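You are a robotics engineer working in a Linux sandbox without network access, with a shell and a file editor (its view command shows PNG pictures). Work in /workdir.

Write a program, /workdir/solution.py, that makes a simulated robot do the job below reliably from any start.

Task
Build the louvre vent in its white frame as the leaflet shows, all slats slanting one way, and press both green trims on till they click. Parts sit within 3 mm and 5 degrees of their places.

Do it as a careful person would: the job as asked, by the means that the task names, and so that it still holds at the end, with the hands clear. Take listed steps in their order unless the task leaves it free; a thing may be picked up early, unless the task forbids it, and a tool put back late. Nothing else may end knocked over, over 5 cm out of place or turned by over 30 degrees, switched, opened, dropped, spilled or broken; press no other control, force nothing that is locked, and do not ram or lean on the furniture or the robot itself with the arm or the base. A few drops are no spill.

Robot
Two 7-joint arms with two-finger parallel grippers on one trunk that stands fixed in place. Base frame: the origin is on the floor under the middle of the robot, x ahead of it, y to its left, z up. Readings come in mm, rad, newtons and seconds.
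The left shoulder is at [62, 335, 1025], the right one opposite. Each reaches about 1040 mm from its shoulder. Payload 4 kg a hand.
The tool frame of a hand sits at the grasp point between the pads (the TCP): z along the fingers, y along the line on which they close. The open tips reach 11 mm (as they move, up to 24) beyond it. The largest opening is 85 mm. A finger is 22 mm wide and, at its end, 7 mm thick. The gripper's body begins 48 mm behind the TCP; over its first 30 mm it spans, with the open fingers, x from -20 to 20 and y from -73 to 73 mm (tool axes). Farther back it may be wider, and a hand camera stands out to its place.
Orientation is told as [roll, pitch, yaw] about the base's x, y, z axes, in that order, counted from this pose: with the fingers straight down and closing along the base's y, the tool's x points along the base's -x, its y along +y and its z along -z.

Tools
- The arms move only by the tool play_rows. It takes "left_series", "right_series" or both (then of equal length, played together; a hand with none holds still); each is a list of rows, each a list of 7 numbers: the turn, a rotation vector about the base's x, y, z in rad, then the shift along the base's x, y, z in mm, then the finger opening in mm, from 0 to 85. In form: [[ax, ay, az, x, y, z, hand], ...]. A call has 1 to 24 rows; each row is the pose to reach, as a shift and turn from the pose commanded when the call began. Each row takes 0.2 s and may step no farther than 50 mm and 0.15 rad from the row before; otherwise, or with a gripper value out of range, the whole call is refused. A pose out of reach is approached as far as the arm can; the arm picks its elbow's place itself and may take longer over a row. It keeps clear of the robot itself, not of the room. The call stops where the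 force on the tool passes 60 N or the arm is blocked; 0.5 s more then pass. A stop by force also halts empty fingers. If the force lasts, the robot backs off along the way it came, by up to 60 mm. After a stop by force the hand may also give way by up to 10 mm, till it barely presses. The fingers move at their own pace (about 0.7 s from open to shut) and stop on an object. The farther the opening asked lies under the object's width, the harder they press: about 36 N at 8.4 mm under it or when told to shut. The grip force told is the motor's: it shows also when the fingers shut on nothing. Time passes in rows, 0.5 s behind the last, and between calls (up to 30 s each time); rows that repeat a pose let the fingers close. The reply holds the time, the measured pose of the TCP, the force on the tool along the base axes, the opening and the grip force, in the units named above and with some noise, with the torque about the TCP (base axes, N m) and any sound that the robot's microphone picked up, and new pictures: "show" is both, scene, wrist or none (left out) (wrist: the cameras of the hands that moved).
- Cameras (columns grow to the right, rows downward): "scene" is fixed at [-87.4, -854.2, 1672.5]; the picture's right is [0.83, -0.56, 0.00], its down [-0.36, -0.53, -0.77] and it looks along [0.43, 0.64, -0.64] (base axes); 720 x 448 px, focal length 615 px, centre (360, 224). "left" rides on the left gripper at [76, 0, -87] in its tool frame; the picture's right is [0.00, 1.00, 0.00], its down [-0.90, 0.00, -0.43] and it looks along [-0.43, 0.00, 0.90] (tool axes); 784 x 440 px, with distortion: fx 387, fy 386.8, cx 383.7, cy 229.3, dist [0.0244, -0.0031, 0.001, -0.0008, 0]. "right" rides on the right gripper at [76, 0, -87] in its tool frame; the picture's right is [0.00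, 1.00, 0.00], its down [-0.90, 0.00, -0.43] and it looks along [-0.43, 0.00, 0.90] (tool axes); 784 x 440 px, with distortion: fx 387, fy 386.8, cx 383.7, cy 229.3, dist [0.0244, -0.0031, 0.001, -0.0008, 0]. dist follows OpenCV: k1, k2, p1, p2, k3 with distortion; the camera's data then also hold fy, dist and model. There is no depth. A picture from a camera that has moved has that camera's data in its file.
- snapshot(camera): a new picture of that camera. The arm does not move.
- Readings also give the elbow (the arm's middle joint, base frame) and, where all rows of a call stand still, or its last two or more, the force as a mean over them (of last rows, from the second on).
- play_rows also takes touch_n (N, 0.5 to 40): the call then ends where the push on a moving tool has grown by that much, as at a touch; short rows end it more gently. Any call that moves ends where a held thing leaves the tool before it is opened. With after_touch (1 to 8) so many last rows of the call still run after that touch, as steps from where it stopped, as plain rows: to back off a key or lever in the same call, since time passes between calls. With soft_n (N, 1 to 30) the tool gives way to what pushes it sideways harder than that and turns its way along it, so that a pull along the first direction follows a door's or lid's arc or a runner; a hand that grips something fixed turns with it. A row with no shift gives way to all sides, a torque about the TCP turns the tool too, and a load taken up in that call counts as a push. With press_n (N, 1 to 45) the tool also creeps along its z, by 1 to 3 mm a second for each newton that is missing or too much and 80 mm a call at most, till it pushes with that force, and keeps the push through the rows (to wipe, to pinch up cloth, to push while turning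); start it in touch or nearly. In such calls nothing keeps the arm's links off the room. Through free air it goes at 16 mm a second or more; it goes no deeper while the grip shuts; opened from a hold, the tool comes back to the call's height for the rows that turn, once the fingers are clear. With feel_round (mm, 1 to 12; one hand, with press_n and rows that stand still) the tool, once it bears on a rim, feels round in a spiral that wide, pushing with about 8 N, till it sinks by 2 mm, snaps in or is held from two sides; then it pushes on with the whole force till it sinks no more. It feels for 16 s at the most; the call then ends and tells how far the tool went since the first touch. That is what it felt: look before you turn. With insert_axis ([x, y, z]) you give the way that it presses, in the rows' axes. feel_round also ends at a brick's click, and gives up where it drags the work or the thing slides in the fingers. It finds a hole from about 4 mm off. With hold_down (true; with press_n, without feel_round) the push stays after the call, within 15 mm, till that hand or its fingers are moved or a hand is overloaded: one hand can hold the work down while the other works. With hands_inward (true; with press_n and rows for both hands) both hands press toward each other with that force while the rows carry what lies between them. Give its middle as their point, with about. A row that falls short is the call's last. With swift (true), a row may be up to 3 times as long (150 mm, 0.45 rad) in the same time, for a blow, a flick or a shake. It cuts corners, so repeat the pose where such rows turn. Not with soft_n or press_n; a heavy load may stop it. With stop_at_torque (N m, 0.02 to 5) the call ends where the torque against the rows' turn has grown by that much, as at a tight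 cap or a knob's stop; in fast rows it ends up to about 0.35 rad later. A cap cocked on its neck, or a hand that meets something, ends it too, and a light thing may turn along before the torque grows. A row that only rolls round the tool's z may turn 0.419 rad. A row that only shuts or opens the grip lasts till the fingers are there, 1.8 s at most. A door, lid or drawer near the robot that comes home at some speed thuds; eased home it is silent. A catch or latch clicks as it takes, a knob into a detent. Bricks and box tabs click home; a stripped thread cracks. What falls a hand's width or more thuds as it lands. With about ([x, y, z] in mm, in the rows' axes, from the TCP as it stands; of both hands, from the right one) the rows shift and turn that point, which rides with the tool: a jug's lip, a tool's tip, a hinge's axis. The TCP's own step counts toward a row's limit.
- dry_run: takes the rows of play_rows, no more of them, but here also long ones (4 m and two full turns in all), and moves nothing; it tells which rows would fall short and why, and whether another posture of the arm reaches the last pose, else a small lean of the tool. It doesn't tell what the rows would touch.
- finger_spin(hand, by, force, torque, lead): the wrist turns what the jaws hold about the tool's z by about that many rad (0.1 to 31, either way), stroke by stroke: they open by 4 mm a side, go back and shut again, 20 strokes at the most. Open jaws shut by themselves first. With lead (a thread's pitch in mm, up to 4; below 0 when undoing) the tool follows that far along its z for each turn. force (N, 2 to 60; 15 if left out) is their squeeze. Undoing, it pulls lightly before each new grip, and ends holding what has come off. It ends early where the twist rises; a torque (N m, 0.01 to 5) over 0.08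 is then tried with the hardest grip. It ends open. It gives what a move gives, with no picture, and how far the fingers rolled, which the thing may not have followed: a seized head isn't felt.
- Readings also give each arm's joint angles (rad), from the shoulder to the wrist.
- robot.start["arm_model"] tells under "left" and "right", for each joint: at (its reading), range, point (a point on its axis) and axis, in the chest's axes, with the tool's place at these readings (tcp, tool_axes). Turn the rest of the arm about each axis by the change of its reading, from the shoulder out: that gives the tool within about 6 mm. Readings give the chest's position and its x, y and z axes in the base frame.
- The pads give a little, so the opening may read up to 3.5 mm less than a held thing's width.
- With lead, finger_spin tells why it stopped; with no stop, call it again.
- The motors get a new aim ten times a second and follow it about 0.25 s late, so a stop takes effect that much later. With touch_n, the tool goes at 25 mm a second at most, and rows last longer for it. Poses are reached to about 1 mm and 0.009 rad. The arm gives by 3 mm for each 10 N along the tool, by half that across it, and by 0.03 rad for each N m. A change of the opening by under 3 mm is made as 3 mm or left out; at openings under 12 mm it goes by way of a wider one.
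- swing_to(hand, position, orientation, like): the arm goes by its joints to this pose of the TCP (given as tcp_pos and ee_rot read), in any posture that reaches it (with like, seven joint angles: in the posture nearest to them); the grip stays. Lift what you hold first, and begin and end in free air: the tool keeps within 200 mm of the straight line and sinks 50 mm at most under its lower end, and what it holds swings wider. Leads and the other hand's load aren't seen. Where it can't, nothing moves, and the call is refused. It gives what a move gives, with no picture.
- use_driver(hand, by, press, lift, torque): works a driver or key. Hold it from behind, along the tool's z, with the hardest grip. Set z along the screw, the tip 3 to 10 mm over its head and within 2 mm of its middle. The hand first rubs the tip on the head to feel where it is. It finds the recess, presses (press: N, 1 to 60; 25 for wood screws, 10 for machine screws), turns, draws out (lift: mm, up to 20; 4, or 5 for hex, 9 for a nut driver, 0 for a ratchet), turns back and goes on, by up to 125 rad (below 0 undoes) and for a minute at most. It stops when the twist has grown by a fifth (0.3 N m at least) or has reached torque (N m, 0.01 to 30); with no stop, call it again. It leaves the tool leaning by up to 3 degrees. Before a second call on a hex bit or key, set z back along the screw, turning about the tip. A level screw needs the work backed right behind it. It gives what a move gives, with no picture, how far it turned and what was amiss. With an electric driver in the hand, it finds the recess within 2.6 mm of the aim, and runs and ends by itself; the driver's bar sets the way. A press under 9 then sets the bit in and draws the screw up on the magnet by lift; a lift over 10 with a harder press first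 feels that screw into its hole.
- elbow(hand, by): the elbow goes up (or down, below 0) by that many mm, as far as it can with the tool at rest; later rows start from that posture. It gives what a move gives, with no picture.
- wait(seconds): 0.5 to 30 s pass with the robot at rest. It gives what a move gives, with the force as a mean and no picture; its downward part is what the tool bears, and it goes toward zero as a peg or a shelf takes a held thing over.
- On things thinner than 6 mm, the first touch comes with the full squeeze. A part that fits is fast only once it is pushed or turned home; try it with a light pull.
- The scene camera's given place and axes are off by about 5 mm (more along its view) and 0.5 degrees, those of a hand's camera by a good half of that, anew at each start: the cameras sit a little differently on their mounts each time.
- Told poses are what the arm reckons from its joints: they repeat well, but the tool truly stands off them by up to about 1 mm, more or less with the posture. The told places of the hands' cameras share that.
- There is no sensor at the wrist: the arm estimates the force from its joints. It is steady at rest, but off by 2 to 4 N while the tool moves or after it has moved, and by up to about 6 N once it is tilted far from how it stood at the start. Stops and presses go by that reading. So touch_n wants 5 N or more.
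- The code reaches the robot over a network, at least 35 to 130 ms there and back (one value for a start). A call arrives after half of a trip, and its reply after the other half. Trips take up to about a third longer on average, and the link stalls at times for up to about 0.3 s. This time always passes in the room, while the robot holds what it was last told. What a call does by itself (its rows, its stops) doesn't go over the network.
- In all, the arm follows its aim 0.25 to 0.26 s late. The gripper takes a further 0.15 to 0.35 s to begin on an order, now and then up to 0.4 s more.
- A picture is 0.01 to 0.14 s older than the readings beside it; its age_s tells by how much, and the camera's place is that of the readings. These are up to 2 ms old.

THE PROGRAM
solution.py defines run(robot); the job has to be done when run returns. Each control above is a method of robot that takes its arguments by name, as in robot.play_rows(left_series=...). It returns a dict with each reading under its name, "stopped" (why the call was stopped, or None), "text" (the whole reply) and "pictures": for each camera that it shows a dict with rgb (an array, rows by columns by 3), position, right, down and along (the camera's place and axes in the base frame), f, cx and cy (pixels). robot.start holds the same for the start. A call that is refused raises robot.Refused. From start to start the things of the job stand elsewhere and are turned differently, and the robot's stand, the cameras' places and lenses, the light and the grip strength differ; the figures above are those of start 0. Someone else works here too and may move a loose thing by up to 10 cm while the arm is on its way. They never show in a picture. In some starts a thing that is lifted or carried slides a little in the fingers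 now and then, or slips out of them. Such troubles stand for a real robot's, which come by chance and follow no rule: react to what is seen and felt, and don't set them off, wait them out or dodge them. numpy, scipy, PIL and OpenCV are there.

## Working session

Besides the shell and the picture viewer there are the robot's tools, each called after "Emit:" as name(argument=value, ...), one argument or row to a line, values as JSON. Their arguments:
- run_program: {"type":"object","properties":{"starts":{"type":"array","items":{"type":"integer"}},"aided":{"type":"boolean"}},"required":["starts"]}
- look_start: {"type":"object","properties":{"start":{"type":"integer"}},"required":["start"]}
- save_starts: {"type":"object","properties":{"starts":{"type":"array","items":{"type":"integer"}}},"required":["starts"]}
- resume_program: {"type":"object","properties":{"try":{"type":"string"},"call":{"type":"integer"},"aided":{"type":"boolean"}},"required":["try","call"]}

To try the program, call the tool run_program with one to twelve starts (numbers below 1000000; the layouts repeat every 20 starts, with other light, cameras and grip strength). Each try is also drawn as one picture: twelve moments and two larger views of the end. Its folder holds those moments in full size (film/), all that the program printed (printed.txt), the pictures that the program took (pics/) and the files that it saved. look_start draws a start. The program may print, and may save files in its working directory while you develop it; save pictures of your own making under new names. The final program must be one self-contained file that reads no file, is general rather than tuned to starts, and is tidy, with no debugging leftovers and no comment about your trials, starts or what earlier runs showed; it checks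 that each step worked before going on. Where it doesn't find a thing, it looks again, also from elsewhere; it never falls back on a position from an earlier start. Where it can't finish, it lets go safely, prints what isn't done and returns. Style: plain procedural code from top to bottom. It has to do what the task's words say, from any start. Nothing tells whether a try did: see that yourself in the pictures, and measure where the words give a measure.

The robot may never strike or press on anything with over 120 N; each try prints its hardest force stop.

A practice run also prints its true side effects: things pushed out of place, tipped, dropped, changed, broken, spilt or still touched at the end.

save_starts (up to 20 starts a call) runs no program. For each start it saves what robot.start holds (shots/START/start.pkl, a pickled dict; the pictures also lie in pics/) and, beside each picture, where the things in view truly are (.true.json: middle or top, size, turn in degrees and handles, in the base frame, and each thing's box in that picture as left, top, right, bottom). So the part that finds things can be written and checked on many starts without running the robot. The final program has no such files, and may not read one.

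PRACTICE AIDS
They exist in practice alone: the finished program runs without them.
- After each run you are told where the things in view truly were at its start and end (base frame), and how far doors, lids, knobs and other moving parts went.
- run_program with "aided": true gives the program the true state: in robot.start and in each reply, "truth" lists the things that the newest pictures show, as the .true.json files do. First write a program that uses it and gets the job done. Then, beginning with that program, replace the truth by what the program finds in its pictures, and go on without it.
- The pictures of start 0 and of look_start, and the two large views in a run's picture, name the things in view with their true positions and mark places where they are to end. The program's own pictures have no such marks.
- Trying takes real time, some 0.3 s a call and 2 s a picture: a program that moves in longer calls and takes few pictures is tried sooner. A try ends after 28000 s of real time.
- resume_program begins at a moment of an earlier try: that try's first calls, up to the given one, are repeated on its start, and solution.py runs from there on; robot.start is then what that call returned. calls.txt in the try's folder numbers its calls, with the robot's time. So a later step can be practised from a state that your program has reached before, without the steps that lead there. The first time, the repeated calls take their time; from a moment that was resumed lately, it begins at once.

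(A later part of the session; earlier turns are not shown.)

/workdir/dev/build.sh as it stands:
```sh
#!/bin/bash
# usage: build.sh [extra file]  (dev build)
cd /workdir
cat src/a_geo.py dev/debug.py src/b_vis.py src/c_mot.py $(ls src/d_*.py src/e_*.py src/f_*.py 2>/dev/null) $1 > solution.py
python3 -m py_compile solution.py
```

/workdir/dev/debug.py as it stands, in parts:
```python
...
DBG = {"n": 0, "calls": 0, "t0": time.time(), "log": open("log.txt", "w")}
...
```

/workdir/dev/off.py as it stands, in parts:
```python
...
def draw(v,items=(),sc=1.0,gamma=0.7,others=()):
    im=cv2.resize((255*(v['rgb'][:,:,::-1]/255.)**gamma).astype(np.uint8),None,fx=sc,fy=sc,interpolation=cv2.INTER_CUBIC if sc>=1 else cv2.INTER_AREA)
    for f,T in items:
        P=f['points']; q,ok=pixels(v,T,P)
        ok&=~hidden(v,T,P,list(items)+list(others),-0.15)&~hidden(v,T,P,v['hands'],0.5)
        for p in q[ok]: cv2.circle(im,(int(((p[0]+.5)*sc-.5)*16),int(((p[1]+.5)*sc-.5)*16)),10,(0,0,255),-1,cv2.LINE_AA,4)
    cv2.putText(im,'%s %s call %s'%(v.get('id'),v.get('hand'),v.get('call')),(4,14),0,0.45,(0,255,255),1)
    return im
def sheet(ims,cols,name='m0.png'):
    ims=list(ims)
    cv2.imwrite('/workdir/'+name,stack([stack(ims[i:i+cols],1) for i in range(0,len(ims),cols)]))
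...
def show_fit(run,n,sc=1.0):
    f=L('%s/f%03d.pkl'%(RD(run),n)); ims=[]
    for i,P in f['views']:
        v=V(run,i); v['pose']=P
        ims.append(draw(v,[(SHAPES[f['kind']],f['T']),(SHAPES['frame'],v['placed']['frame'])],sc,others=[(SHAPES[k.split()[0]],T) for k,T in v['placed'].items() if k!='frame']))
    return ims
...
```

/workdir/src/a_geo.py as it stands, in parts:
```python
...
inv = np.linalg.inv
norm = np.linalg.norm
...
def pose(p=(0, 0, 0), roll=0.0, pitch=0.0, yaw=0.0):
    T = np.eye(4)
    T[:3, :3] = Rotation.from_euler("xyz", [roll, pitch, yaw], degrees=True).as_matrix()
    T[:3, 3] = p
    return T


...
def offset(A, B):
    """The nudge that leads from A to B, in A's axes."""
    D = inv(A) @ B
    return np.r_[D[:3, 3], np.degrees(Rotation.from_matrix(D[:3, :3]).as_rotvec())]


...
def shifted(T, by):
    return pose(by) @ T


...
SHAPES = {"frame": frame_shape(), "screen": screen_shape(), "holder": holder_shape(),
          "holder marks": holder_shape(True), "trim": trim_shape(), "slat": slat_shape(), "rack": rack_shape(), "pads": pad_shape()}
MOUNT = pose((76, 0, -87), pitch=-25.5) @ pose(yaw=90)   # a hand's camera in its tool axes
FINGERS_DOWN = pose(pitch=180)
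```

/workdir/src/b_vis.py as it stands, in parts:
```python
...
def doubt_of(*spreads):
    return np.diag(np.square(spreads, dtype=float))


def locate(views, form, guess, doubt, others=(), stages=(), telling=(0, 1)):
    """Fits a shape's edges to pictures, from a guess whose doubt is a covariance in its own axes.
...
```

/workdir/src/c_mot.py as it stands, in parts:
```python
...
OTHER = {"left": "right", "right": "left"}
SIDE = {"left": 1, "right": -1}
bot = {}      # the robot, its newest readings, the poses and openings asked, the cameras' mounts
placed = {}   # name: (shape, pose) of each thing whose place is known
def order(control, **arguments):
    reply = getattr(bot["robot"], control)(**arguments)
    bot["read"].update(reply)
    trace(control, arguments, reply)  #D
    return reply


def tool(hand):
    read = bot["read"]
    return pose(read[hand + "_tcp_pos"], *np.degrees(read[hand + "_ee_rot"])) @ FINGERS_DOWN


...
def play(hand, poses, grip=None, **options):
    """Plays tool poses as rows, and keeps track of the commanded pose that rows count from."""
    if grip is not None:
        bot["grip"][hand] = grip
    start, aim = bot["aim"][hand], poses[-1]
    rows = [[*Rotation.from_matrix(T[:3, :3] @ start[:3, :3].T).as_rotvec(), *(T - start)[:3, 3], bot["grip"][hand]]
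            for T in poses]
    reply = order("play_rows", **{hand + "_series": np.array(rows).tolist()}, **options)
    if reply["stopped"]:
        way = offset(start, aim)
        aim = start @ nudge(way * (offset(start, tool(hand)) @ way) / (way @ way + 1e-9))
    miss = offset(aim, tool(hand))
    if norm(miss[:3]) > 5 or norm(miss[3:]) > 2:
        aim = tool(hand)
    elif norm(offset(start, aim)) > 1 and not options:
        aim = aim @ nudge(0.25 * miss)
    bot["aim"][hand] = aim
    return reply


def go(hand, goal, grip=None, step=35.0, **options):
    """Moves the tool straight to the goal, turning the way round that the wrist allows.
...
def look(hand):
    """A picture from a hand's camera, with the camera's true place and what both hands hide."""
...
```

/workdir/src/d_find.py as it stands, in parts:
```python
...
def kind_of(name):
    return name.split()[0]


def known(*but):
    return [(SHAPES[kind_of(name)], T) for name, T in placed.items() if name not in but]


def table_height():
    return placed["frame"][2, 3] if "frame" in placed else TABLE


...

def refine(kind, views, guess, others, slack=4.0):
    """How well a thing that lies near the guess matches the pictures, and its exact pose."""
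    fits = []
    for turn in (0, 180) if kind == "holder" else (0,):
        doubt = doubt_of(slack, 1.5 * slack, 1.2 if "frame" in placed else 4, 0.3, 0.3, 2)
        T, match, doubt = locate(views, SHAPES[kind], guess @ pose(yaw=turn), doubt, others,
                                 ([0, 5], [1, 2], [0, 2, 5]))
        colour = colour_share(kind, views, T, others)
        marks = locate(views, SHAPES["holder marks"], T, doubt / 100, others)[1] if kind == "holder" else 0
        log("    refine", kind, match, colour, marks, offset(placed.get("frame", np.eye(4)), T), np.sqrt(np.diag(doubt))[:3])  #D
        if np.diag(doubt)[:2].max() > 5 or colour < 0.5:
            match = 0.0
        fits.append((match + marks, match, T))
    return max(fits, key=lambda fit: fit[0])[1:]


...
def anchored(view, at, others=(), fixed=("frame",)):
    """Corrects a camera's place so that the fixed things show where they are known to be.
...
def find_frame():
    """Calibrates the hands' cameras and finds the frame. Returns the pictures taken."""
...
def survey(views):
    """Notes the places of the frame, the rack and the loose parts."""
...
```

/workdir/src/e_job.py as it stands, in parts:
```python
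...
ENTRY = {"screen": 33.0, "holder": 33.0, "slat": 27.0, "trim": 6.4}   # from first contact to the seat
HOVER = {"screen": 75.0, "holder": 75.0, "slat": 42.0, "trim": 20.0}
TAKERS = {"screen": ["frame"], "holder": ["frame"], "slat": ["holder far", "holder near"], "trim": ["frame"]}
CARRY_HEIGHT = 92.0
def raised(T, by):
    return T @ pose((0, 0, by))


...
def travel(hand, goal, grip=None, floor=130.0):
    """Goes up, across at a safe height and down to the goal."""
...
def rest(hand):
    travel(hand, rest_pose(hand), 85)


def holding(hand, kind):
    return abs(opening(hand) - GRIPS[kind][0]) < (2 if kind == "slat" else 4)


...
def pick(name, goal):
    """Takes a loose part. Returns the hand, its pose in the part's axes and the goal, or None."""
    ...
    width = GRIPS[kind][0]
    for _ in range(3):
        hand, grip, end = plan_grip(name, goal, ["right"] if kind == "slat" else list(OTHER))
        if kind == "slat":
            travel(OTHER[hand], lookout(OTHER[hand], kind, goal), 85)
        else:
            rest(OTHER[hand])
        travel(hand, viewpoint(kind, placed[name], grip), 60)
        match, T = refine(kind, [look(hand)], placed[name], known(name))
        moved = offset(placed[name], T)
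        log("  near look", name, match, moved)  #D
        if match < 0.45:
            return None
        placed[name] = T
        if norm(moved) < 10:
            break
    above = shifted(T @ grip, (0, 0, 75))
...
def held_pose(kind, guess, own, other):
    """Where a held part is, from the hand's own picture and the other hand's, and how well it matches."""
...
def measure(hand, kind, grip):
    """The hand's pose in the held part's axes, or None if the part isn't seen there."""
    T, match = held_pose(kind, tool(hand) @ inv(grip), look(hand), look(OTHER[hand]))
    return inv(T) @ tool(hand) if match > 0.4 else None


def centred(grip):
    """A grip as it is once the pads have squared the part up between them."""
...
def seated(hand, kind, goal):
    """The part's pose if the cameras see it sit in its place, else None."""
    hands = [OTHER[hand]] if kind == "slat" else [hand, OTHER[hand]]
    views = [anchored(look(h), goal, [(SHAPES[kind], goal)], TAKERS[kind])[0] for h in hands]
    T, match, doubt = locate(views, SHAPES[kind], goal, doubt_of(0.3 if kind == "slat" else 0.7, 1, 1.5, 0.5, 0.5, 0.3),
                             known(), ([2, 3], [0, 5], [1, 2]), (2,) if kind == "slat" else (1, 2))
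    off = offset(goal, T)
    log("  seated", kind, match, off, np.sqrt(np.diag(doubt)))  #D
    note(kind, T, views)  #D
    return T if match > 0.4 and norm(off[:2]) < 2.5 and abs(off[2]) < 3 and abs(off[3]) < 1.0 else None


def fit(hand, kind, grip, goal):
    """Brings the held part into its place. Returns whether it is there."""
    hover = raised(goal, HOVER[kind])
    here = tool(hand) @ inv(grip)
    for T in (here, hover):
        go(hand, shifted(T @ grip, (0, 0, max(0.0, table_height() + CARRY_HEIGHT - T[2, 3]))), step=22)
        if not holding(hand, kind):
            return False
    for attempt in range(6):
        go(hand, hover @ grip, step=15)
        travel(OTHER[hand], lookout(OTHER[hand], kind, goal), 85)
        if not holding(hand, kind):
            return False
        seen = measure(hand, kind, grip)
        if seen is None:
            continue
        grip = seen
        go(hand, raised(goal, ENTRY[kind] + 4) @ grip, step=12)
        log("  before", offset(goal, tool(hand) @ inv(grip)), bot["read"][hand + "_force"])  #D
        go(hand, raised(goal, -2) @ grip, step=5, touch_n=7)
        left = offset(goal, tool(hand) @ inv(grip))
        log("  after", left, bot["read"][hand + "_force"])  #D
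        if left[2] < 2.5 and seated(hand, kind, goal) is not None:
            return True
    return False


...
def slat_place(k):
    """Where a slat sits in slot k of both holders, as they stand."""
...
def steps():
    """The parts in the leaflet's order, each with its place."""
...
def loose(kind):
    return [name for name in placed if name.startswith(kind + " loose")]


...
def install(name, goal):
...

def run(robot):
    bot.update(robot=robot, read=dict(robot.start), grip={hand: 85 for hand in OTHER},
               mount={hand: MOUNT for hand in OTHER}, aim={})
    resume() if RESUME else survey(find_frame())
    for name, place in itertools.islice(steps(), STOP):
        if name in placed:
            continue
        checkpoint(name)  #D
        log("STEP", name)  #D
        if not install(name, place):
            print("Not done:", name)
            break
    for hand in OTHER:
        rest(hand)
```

View /workdir/m0.png

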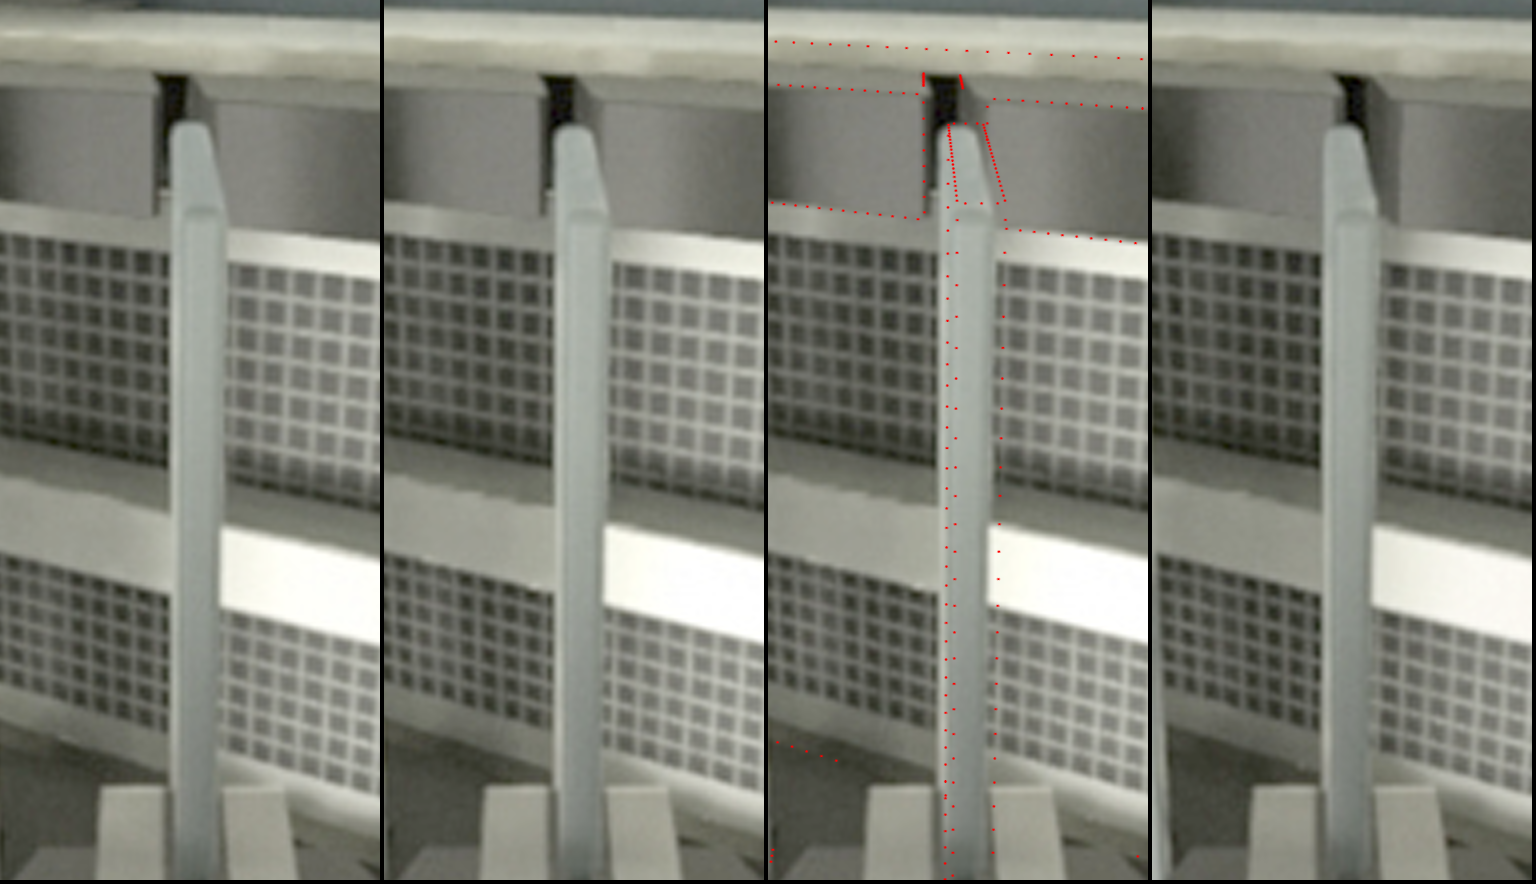

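```bash
cd /workdir && nproc && python3 -c "import cv2;print(cv2.__version__, hasattr(cv2,'createLineSegmentDetector'))" && cat > dev/t_held.py <<'E'
from dev.off import *
import multiprocessing as mp
def log(*a): pass
import dev.off as O; O.log=log
def job(a):
    r,n=a
    f=L('%s/f%03d.pkl'%(RD(r),n))
    if f['kind']!='slat' or 'guess' not in f: return
    own,other=V(r,n),V(r,n+1); placed.clear(); placed.update(own['placed'])
    hand=own['hand']; kind='slat'; form=SHAPES[kind]
    G=inv(f['guess'])@own['tool']; G=centred(G); guess=own['tool']@inv(G)
    fixed,more=anchored(own,guess,[(form,guess)],TAKERS[kind]); other=anchored(other,guess,[(form,guess)],TAKERS[kind])[0]
    guess=fixed['pose']@inv(own['pose'])@guess
    out=[]
    for sx,sy,st in ((0.15,0.1,([1,2,3],[1,2,3])),(0.4,0.4,([1,2,3],[0,5],[1,2,3]))):
        T,_,doubt=locate([fixed,other],form,guess,doubt_of(sx,1.5,1.5,1,0.3,sy),known(),st)
        held=locate([fixed],form,T,doubt+doubt_of(.1,.2,.2,.1,.1,.05),known(),(),(0,))[1]
        o=offset(guess,T); out+=[held,o[0],o[5],o[4]]
    return r,n,out
jobs=[(os.path.basename(os.path.dirname(p)),int(p[-7:-4])) for p in sorted(glob.glob('runs/01[78]*/f*.pkl'))]
R=[x for x in mp.Pool(8).map(job,jobs) if x]
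for r in sorted({x[0] for x in R}):
    A=np.array([x[2] for x in R if x[0]==r]); print(r.ljust(12),len(A),A.mean(0),A.std(0)[[1,2,5,6]])
E
PYTHONPATH=. OMP_NUM_THREADS=1 python3 dev/t_held.py
```

```text
2
4.12.0 TrueTraceback (most recent call last):
  File "/workdir/dev/t_held.py", line 1, in <module>
    from dev.off import *
  File "/workdir/dev/off.py", line 3, in <module>
    from tools import stack, L
  File "/workdir/dev/tools.py", line 1, in <module>
    import pickle, cv2, numpy as np
ModuleNotFoundError: No module named 'cv2'
```

```bash
cd /workdir && echo $PYTHONPATH; sed -i '1i import sys; sys.path.insert(0,"/workdir")' dev/t_held.py; sed -i 's/Pool(8)/Pool(2)/' dev/t_held.py; time OMP_NUM_THREADS=1 python3 dev/t_held.py
```

```text
017_start1   8 [0.67 0.04 0.01 0.04 0.69 0.13 0.04 0.03] [0.03 0.   0.18 0.02]
017_start2   3 [0.8  0.   0.03 0.03 0.79 0.01 0.07 0.03] [0.01 0.01 0.02 0.02]
017_start3   6 [ 0.86 -0.01 -0.01  0.02  0.88  0.01 -0.01  0.  ] [0.02 0.01 0.09 0.04]
017_start4   1 [ 0.73 -0.   -0.03  0.02  0.69  0.02 -0.1   0.03] [0. 0. 0. 0.]
018_start11  8 [ 0.7   0.07  0.01 -0.04  0.76  0.15  0.19  0.28] [0.03 0.01 0.1  0.13]
018_start13  8 [ 0.82  0.07  0.01 -0.03  0.79 -0.02  0.17 -0.09] [0.01 0.01 0.18 0.21]
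018_start14  8 [ 0.76  0.06  0.02 -0.    0.76  0.09  0.03 -0.04] [0.02 0.01 0.03 0.02]
018_start15  8 [0.83 0.02 0.04 0.05 0.82 0.   0.11 0.01] [0.01 0.01 0.05 0.07]
018_start16  10 [ 0.84  0.01 -0.    0.01  0.8   0.08  0.07 -0.01] [0.03 0.01 0.11 0.14]
018_start18  9 [ 0.71  0.06  0.02 -0.06  0.71  0.14  0.03  0.11] [0.03 0.01 0.15 0.13]
018_start19  9 [ 0.75 -0.02  0.01  0.01  0.74 -0.04  0.01  0.03] [0.03 0.01 0.06 0.03]
018_start5   8 [ 0.57  0.01  0.03  0.02  0.6  -0.12  0.28 -0.02] [0.02 0.01 0.09 0.05]
018_start6   8 [ 0.8   0.01  0.01  0.02  0.81 -0.04  0.1   0.  ] [0.01 0.01 0.08 0.11]
018_start7   7 [ 0.82 -0.03 -0.01  0.02  0.83 -0.07 -0.04  0.04] [0.03 0.01 0.06 0.03]
018_start8   8 [ 0.77  0.04 -0.   -0.06  0.79  0.11 -0.05 -0.1 ] [0.03 0.   0.08 0.03]
018_start9   2 [ 0.77 -0.    0.01  0.02  0.76 -0.02  0.05  0.02] [0.   0.   0.01 0.02]
real	0m34.261s
user	1m5.154s
sys	0m0.794s
```

```bash
cd /workdir && cat > dev/t1.py <<'E'
from dev.off import *
r='018_start18'
ims=[]
for n in (53,60):
    f=L('%s/f%03d.pkl'%(RD(r),n))
    own,other=V(r,n),V(r,n+1); placed.clear(); placed.update(own['placed'])
    kind='slat'; form=SHAPES[kind]
    G=inv(f['guess'])@own['tool']; print(offset(G,centred(G)), G[:3,3]); G=centred(G); guess=own['tool']@inv(G)
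    for sx,sy,st in ((0.01,0.01,()),(0.5,0.5,([0,5],[0,4,5]))):
        T,m,doubt=locate([own],form,guess,doubt_of(sx,.3,.3,.2,sy,sy),known(),st,(0,))
        print(n,m,offset(guess,T),np.sqrt(np.diag(doubt)))
        ims.append(draw(own,[(form,T)],4.0,0.55)[4*70:4*340,4*355:4*430])
sheet(ims,4)
E
python3 dev/t1.py
```

```text
[-0.    0.33  0.    0.03  0.    0.03] [ 0.33 -0.35 49.95]
53 0.8526286 [ 0.   -0.1  -0.02  0.03 -0.    0.  ] [0.01 0.21 0.3  0.19 0.01 0.01]
53 0.77431023 [ 0.18 -0.08 -0.03  0.02  0.54  0.02] [0.14 0.22 0.3  0.19 0.19 0.13]
[ 0.    0.71  0.    0.05 -0.   -0.03] [ 0.71  0.17 50.25]
60 0.8255271 [ 0.    0.04  0.01 -0.   -0.    0.  ] [0.01 0.28 0.3  0.2  0.01 0.01]
60 0.7483008 [ 0.17  0.04 -0.01 -0.01  0.53  0.01] [0.14 0.29 0.3  0.2  0.19 0.14]
```

View /workdir/m0.png

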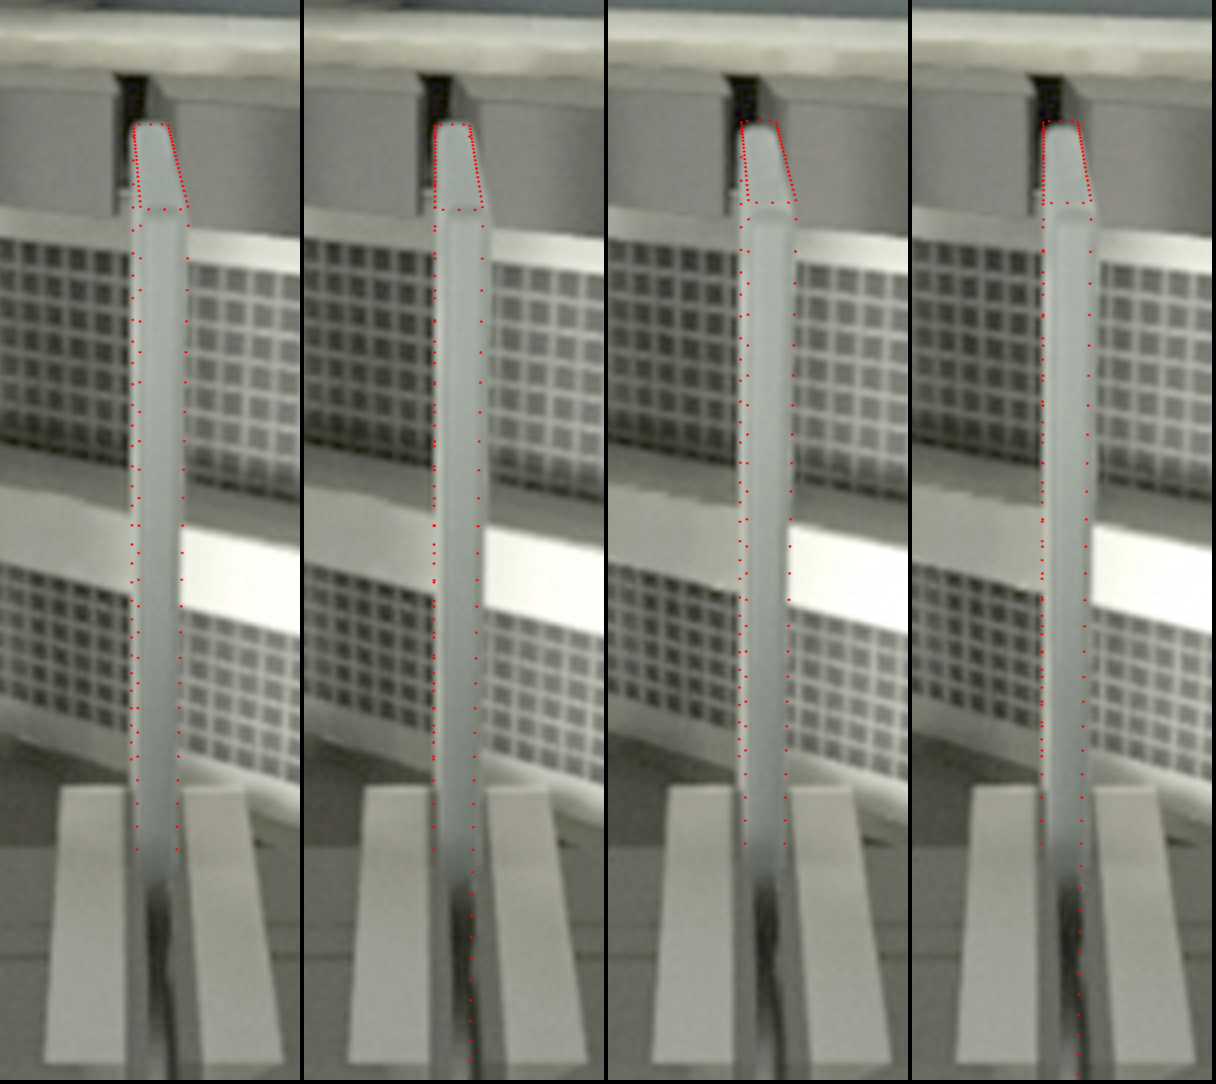

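```bash
cd /workdir && ls runs/018_start19/f*.pkl | tail -2; ls runs/018_start7/v*.pkl | tail -4; cat > dev/t1.py <<'E'
from dev.off import *
r='018_start19'
n=int(sorted(glob.glob(RD(r)+'/f*.pkl'))[-1][-7:-4])
ims=[i[400:880,400:1184] for i in show_fit(r,n,2.0)]
r='018_start7'
n=int(sorted(glob.glob(RD(r)+'/v*.pkl'))[-4][-7:-4])
v=V(r,n); placed.update(v['placed'])
m,T=refine('slat',[v],placed['slat loose 7'],known('slat loose 7'))
ims.append(draw(v,[(SHAPES['slat'],T)],1.0))
sheet(ims,2)
E
python3 dev/t1.py
```

```text
runs/018_start19/f088.pkl
runs/018_start19/f089.pkl
runs/018_start7/v081.pkl
runs/018_start7/v082.pkl
runs/018_start7/v083.pkl
runs/018_start7/v084.pkl
    refine slat 0.34 0.96 0 [  78.73 -302.33    8.09   -0.15   -0.26   -0.07] [0.22 0.6  1.03]
```

View /workdir/m0.png

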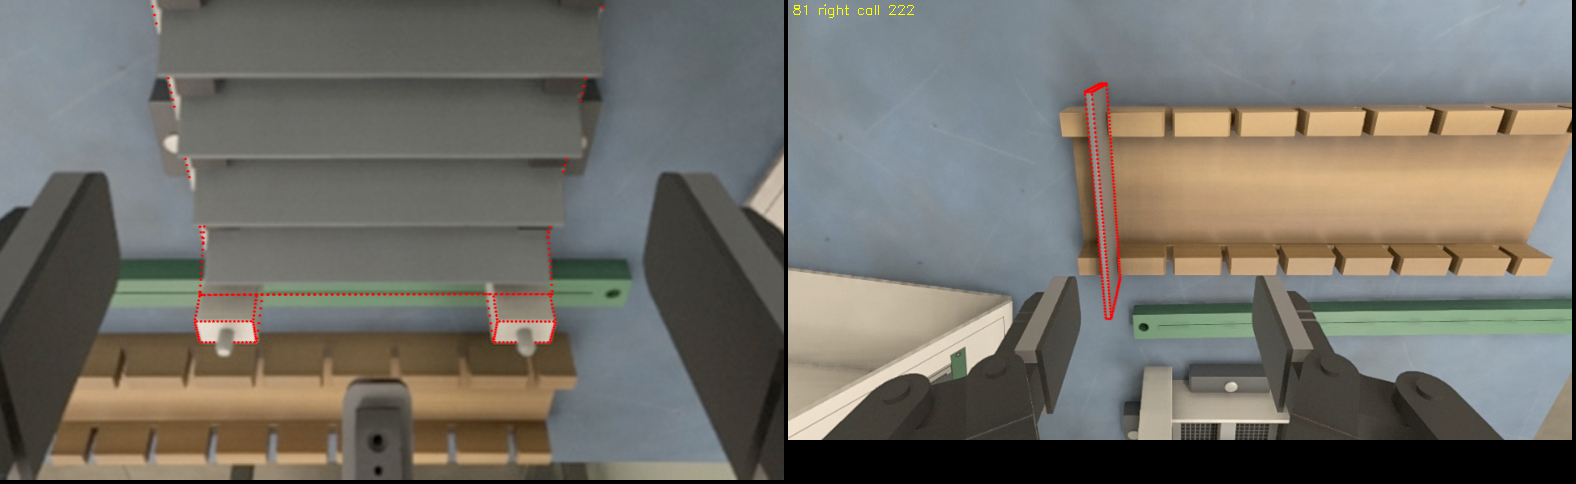

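```bash
cd /workdir && cp -r src src_018 && python3 - <<'E'
s=open('src/c_mot.py').read()
s=s.replace("if norm(miss[:3]) > 5 or norm(miss[3:]) > 2:\n        aim = tool(hand)","if norm(miss[:3]) > 5 or norm(miss[3:]) > 2 or \"now the measured one\" in reply[\"text\"]:\n        aim = tool(hand)")
s=s.replace("""    reply = getattr(bot["robot"], control)(**arguments)
""","""    reply = inject(control, arguments) or getattr(bot["robot"], control)(**arguments)  #D
""")
open('src/c_mot.py','w').write(s)

s=open('src/e_job.py').read()
s=s.replace('''    T, match = held_pose(kind, tool(hand) @ inv(grip), look(hand), look(OTHER[hand]))
    return inv(T) @ tool(hand) if match > 0.4 else None''','''    own = look(hand)
    T, match = held_pose(kind, own["tool"] @ inv(centred(grip)), own, look(OTHER[hand]))
    return inv(T) @ own["tool"] if match > 0.4 else None''')
s=s.replace('''    T, match, doubt = locate(views, SHAPES[kind], goal, doubt_of(0.3 if kind == "slat" else 0.7, 1, 1.5, 0.5, 0.5, 0.3),
                             known(), ([2, 3], [0, 5], [1, 2]), (2,) if kind == "slat" else (1, 2))''','''    T, match, doubt = locate(views, SHAPES[kind], goal, doubt_of(0.3 if kind == "slat" else 0.7, 0.7, 0.7, 0.3, 0.5, 0.3),
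                             known(), ([2, 3], [0, 5], [1, 2]), (2,) if kind == "slat" else (1, 2))''')
s=s.replace('''    for T in (here, hover):
        go(hand, shifted(T @ grip, (0, 0, max(0.0, table_height() + CARRY_HEIGHT - T[2, 3]))), step=22)
''','''    gate = shifted(hover, (0, placed["frame"][1, 3] - 200 - hover[1, 3], 0))
    arm_drop(hand, kind)  #D
    for T in (here, gate, hover) if kind == "slat" and here[1, 3] < gate[1, 3] else (here, hover):
        go(hand, shifted(T @ grip, (0, 0, max(0.0, table_height() + CARRY_HEIGHT - T[2, 3]))), step=22)
''')
s=s.replace('''        go(hand, raised(goal, ENTRY[kind] + 4) @ grip, step=12)
''','''        aside = pose((-0.6 * (kind == "slat"), 0, 0))
        aside[0, 3] *= np.sign(goal[2, 0])
        go(hand, raised(goal @ aside, ENTRY[kind] + 4) @ grip, step=12)
''')
open('src/e_job.py','w').write(s)

s=open('src/d_find.py').read()
s=s.replace('''([0, 5], [1, 2], [0, 2, 5]))
        colour''','''([0, 5], [1, 2], [0, 2, 5]), telling)
        colour''').replace("def refine(kind, views, guess, others, slack=4.0):","def refine(kind, views, guess, others, telling=(0, 1), slack=4.0):")
s=s.replace("if np.diag(doubt)[:2].max() > 5 or colour < 0.5:","if np.diag(doubt)[list(telling)].max() > 5 or colour < 0.5:")
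s+='''

def look_round(hand, spot, distance):
    """Pictures of a spot on the table from four sides."""
    views = []
    for roll, pitch in ((-13, 5), (13, 5), (13, -25), (-13, -25)):
        camera = pose(spot, roll=roll + 6 * SIDE[hand], pitch=pitch, yaw=0) @ pose(yaw=-90 * SIDE[hand]) @ FINGERS_DOWN
        travel(hand, camera @ pose((-76 + 0.3 * distance, 0, 87 - distance)), 85)
        views.append(look(hand))
    return views
'''
open('src/d_find.py','w').write(s)
s=open('src/e_job.py').read()
s=s.replace("match, T = refine(kind, [look(hand)], placed[name], known(name))","match, T = refine(kind, [look(hand)], placed[name], known(name), (0,))")
open('src/e_job.py','w').write(s)

open('dev/debug.py','a').write('''
DROP = {"plan": lambda kind: None, "rows": None}
def arm_drop(hand, kind):
    DROP.update(rows=DROP["plan"](kind), hand=hand, kind=kind)
def inject(control, arguments):
    key = str(DROP.get("hand")) + "_series"
    if DROP["rows"] is None or control != "play_rows" or key not in arguments: return None
    rows = [list(r) for r in arguments[key]]
    if len(rows) <= DROP["rows"]:
        DROP["rows"] -= len(rows); return None
    k = DROP["rows"]; DROP["rows"] = None
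    width = bot["read"][DROP["hand"] + "_finger_gap"]
    rows = rows[:min(k + 3, 23)]
    for r in rows[k:]: r[6] = max(12.5, width + 5)
    bot["robot"].play_rows(**{key: rows + rows[-1:]}); DBG["calls"] += 1
    reply = dict(bot["robot"].play_rows(**{key: [[0] * 7] * 3}))
    reply["stopped"] = "INJECTED DROP"; reply["text"] += "\\nINJECTED DROP"
    return reply
''')
open('dev/x_drops.py','w').write('''
def run(robot):
    bot.update(robot=robot, read=dict(robot.start), grip={hand: 85 for hand in OTHER}, mount={hand: MOUNT for hand in OTHER}, aim={})
    rng = np.random.default_rng(int(abs(robot.start["left_tcp_pos"][0] * 1000 + robot.start["pictures"]["left"]["rgb"].sum())))
    survey(find_frame())
    mode = rng.random() < 0.33
    first = rng.integers(0, 5)
    log("mode", mode, first)
    for name, goal in steps():
        kind = kind_of(name); log("STEP", name)
        if kind == "slat" and mode: break
        drop = mode or kind == "trim" or (kind == "slat" and int(name[-1]) > first)
        if kind == "slat" and int(name[-1]) > first + 4: continue
        if not drop:
            if not install(name, goal): break
            continue
        if not loose(kind): continue
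        source = min(loose(kind), key=lambda n: norm((placed[n] - goal)[:3, 3]) if kind != "slat" else placed[n][0, 3])
        held = pick(source, goal)
        if held is None: continue
        hand, grip, end = held
        here = tool(hand) @ inv(grip); hover = raised(end, HOVER[kind])
        gate = shifted(hover, (0, placed["frame"][1, 3] - 200 - hover[1, 3], 0))
        DROP.update(rows=int(rng.integers(2, 34 if kind == "slat" else 23)), hand=hand, kind=kind); log("drop at", DROP["rows"])
        for T in (here, gate, hover) if kind == "slat" else (here, hover):
            if not go(hand, shifted(T @ grip, (0, 0, max(0.0, table_height() + CARRY_HEIGHT - T[2, 3]))), step=22): break
        if holding(hand, kind): go(hand, hover @ grip, step=15)
        if holding(hand, kind): DROP["rows"] = 0; play(hand, [bot["aim"][hand]] * 2)
        last = tool(hand) @ inv(grip)
        go(hand, shifted(tool(hand), (0, 0, 50)))
        rest(OTHER[hand])
        views = look_round(hand, (*last[:2, 3], table_height() + 25), 270)
        pickle.dump({"kind": kind, "last": last, "ids": [v["id"] for v in views], "truth": bot["read"].get("truth")}, open("d%03d.pkl" % views[0]["id"], "wb"))
    for hand in OTHER: rest(hand)
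''')
E
python3 - <<'E'
from dev.off import *
placed['frame']=pose((0,0,0)); placed['holder far']=pose((55,0,3)); placed['holder near']=pose((-55,0,3))
print(slat_place(0)); print(slat_place(0)@pose(yaw=180))
E
dev/build.sh dev/x_drops.py
```

```text
[[  0.    -1.     0.     0.  ]
 [  0.84   0.    -0.54 123.13]
 [  0.54   0.     0.84  25.22]
 [  0.     0.     0.     1.  ]]
[[ -0.     1.     0.     0.  ]
 [ -0.84  -0.    -0.54 123.13]
 [ -0.54  -0.     0.84  25.22]
 [  0.     0.     0.     1.  ]]
```

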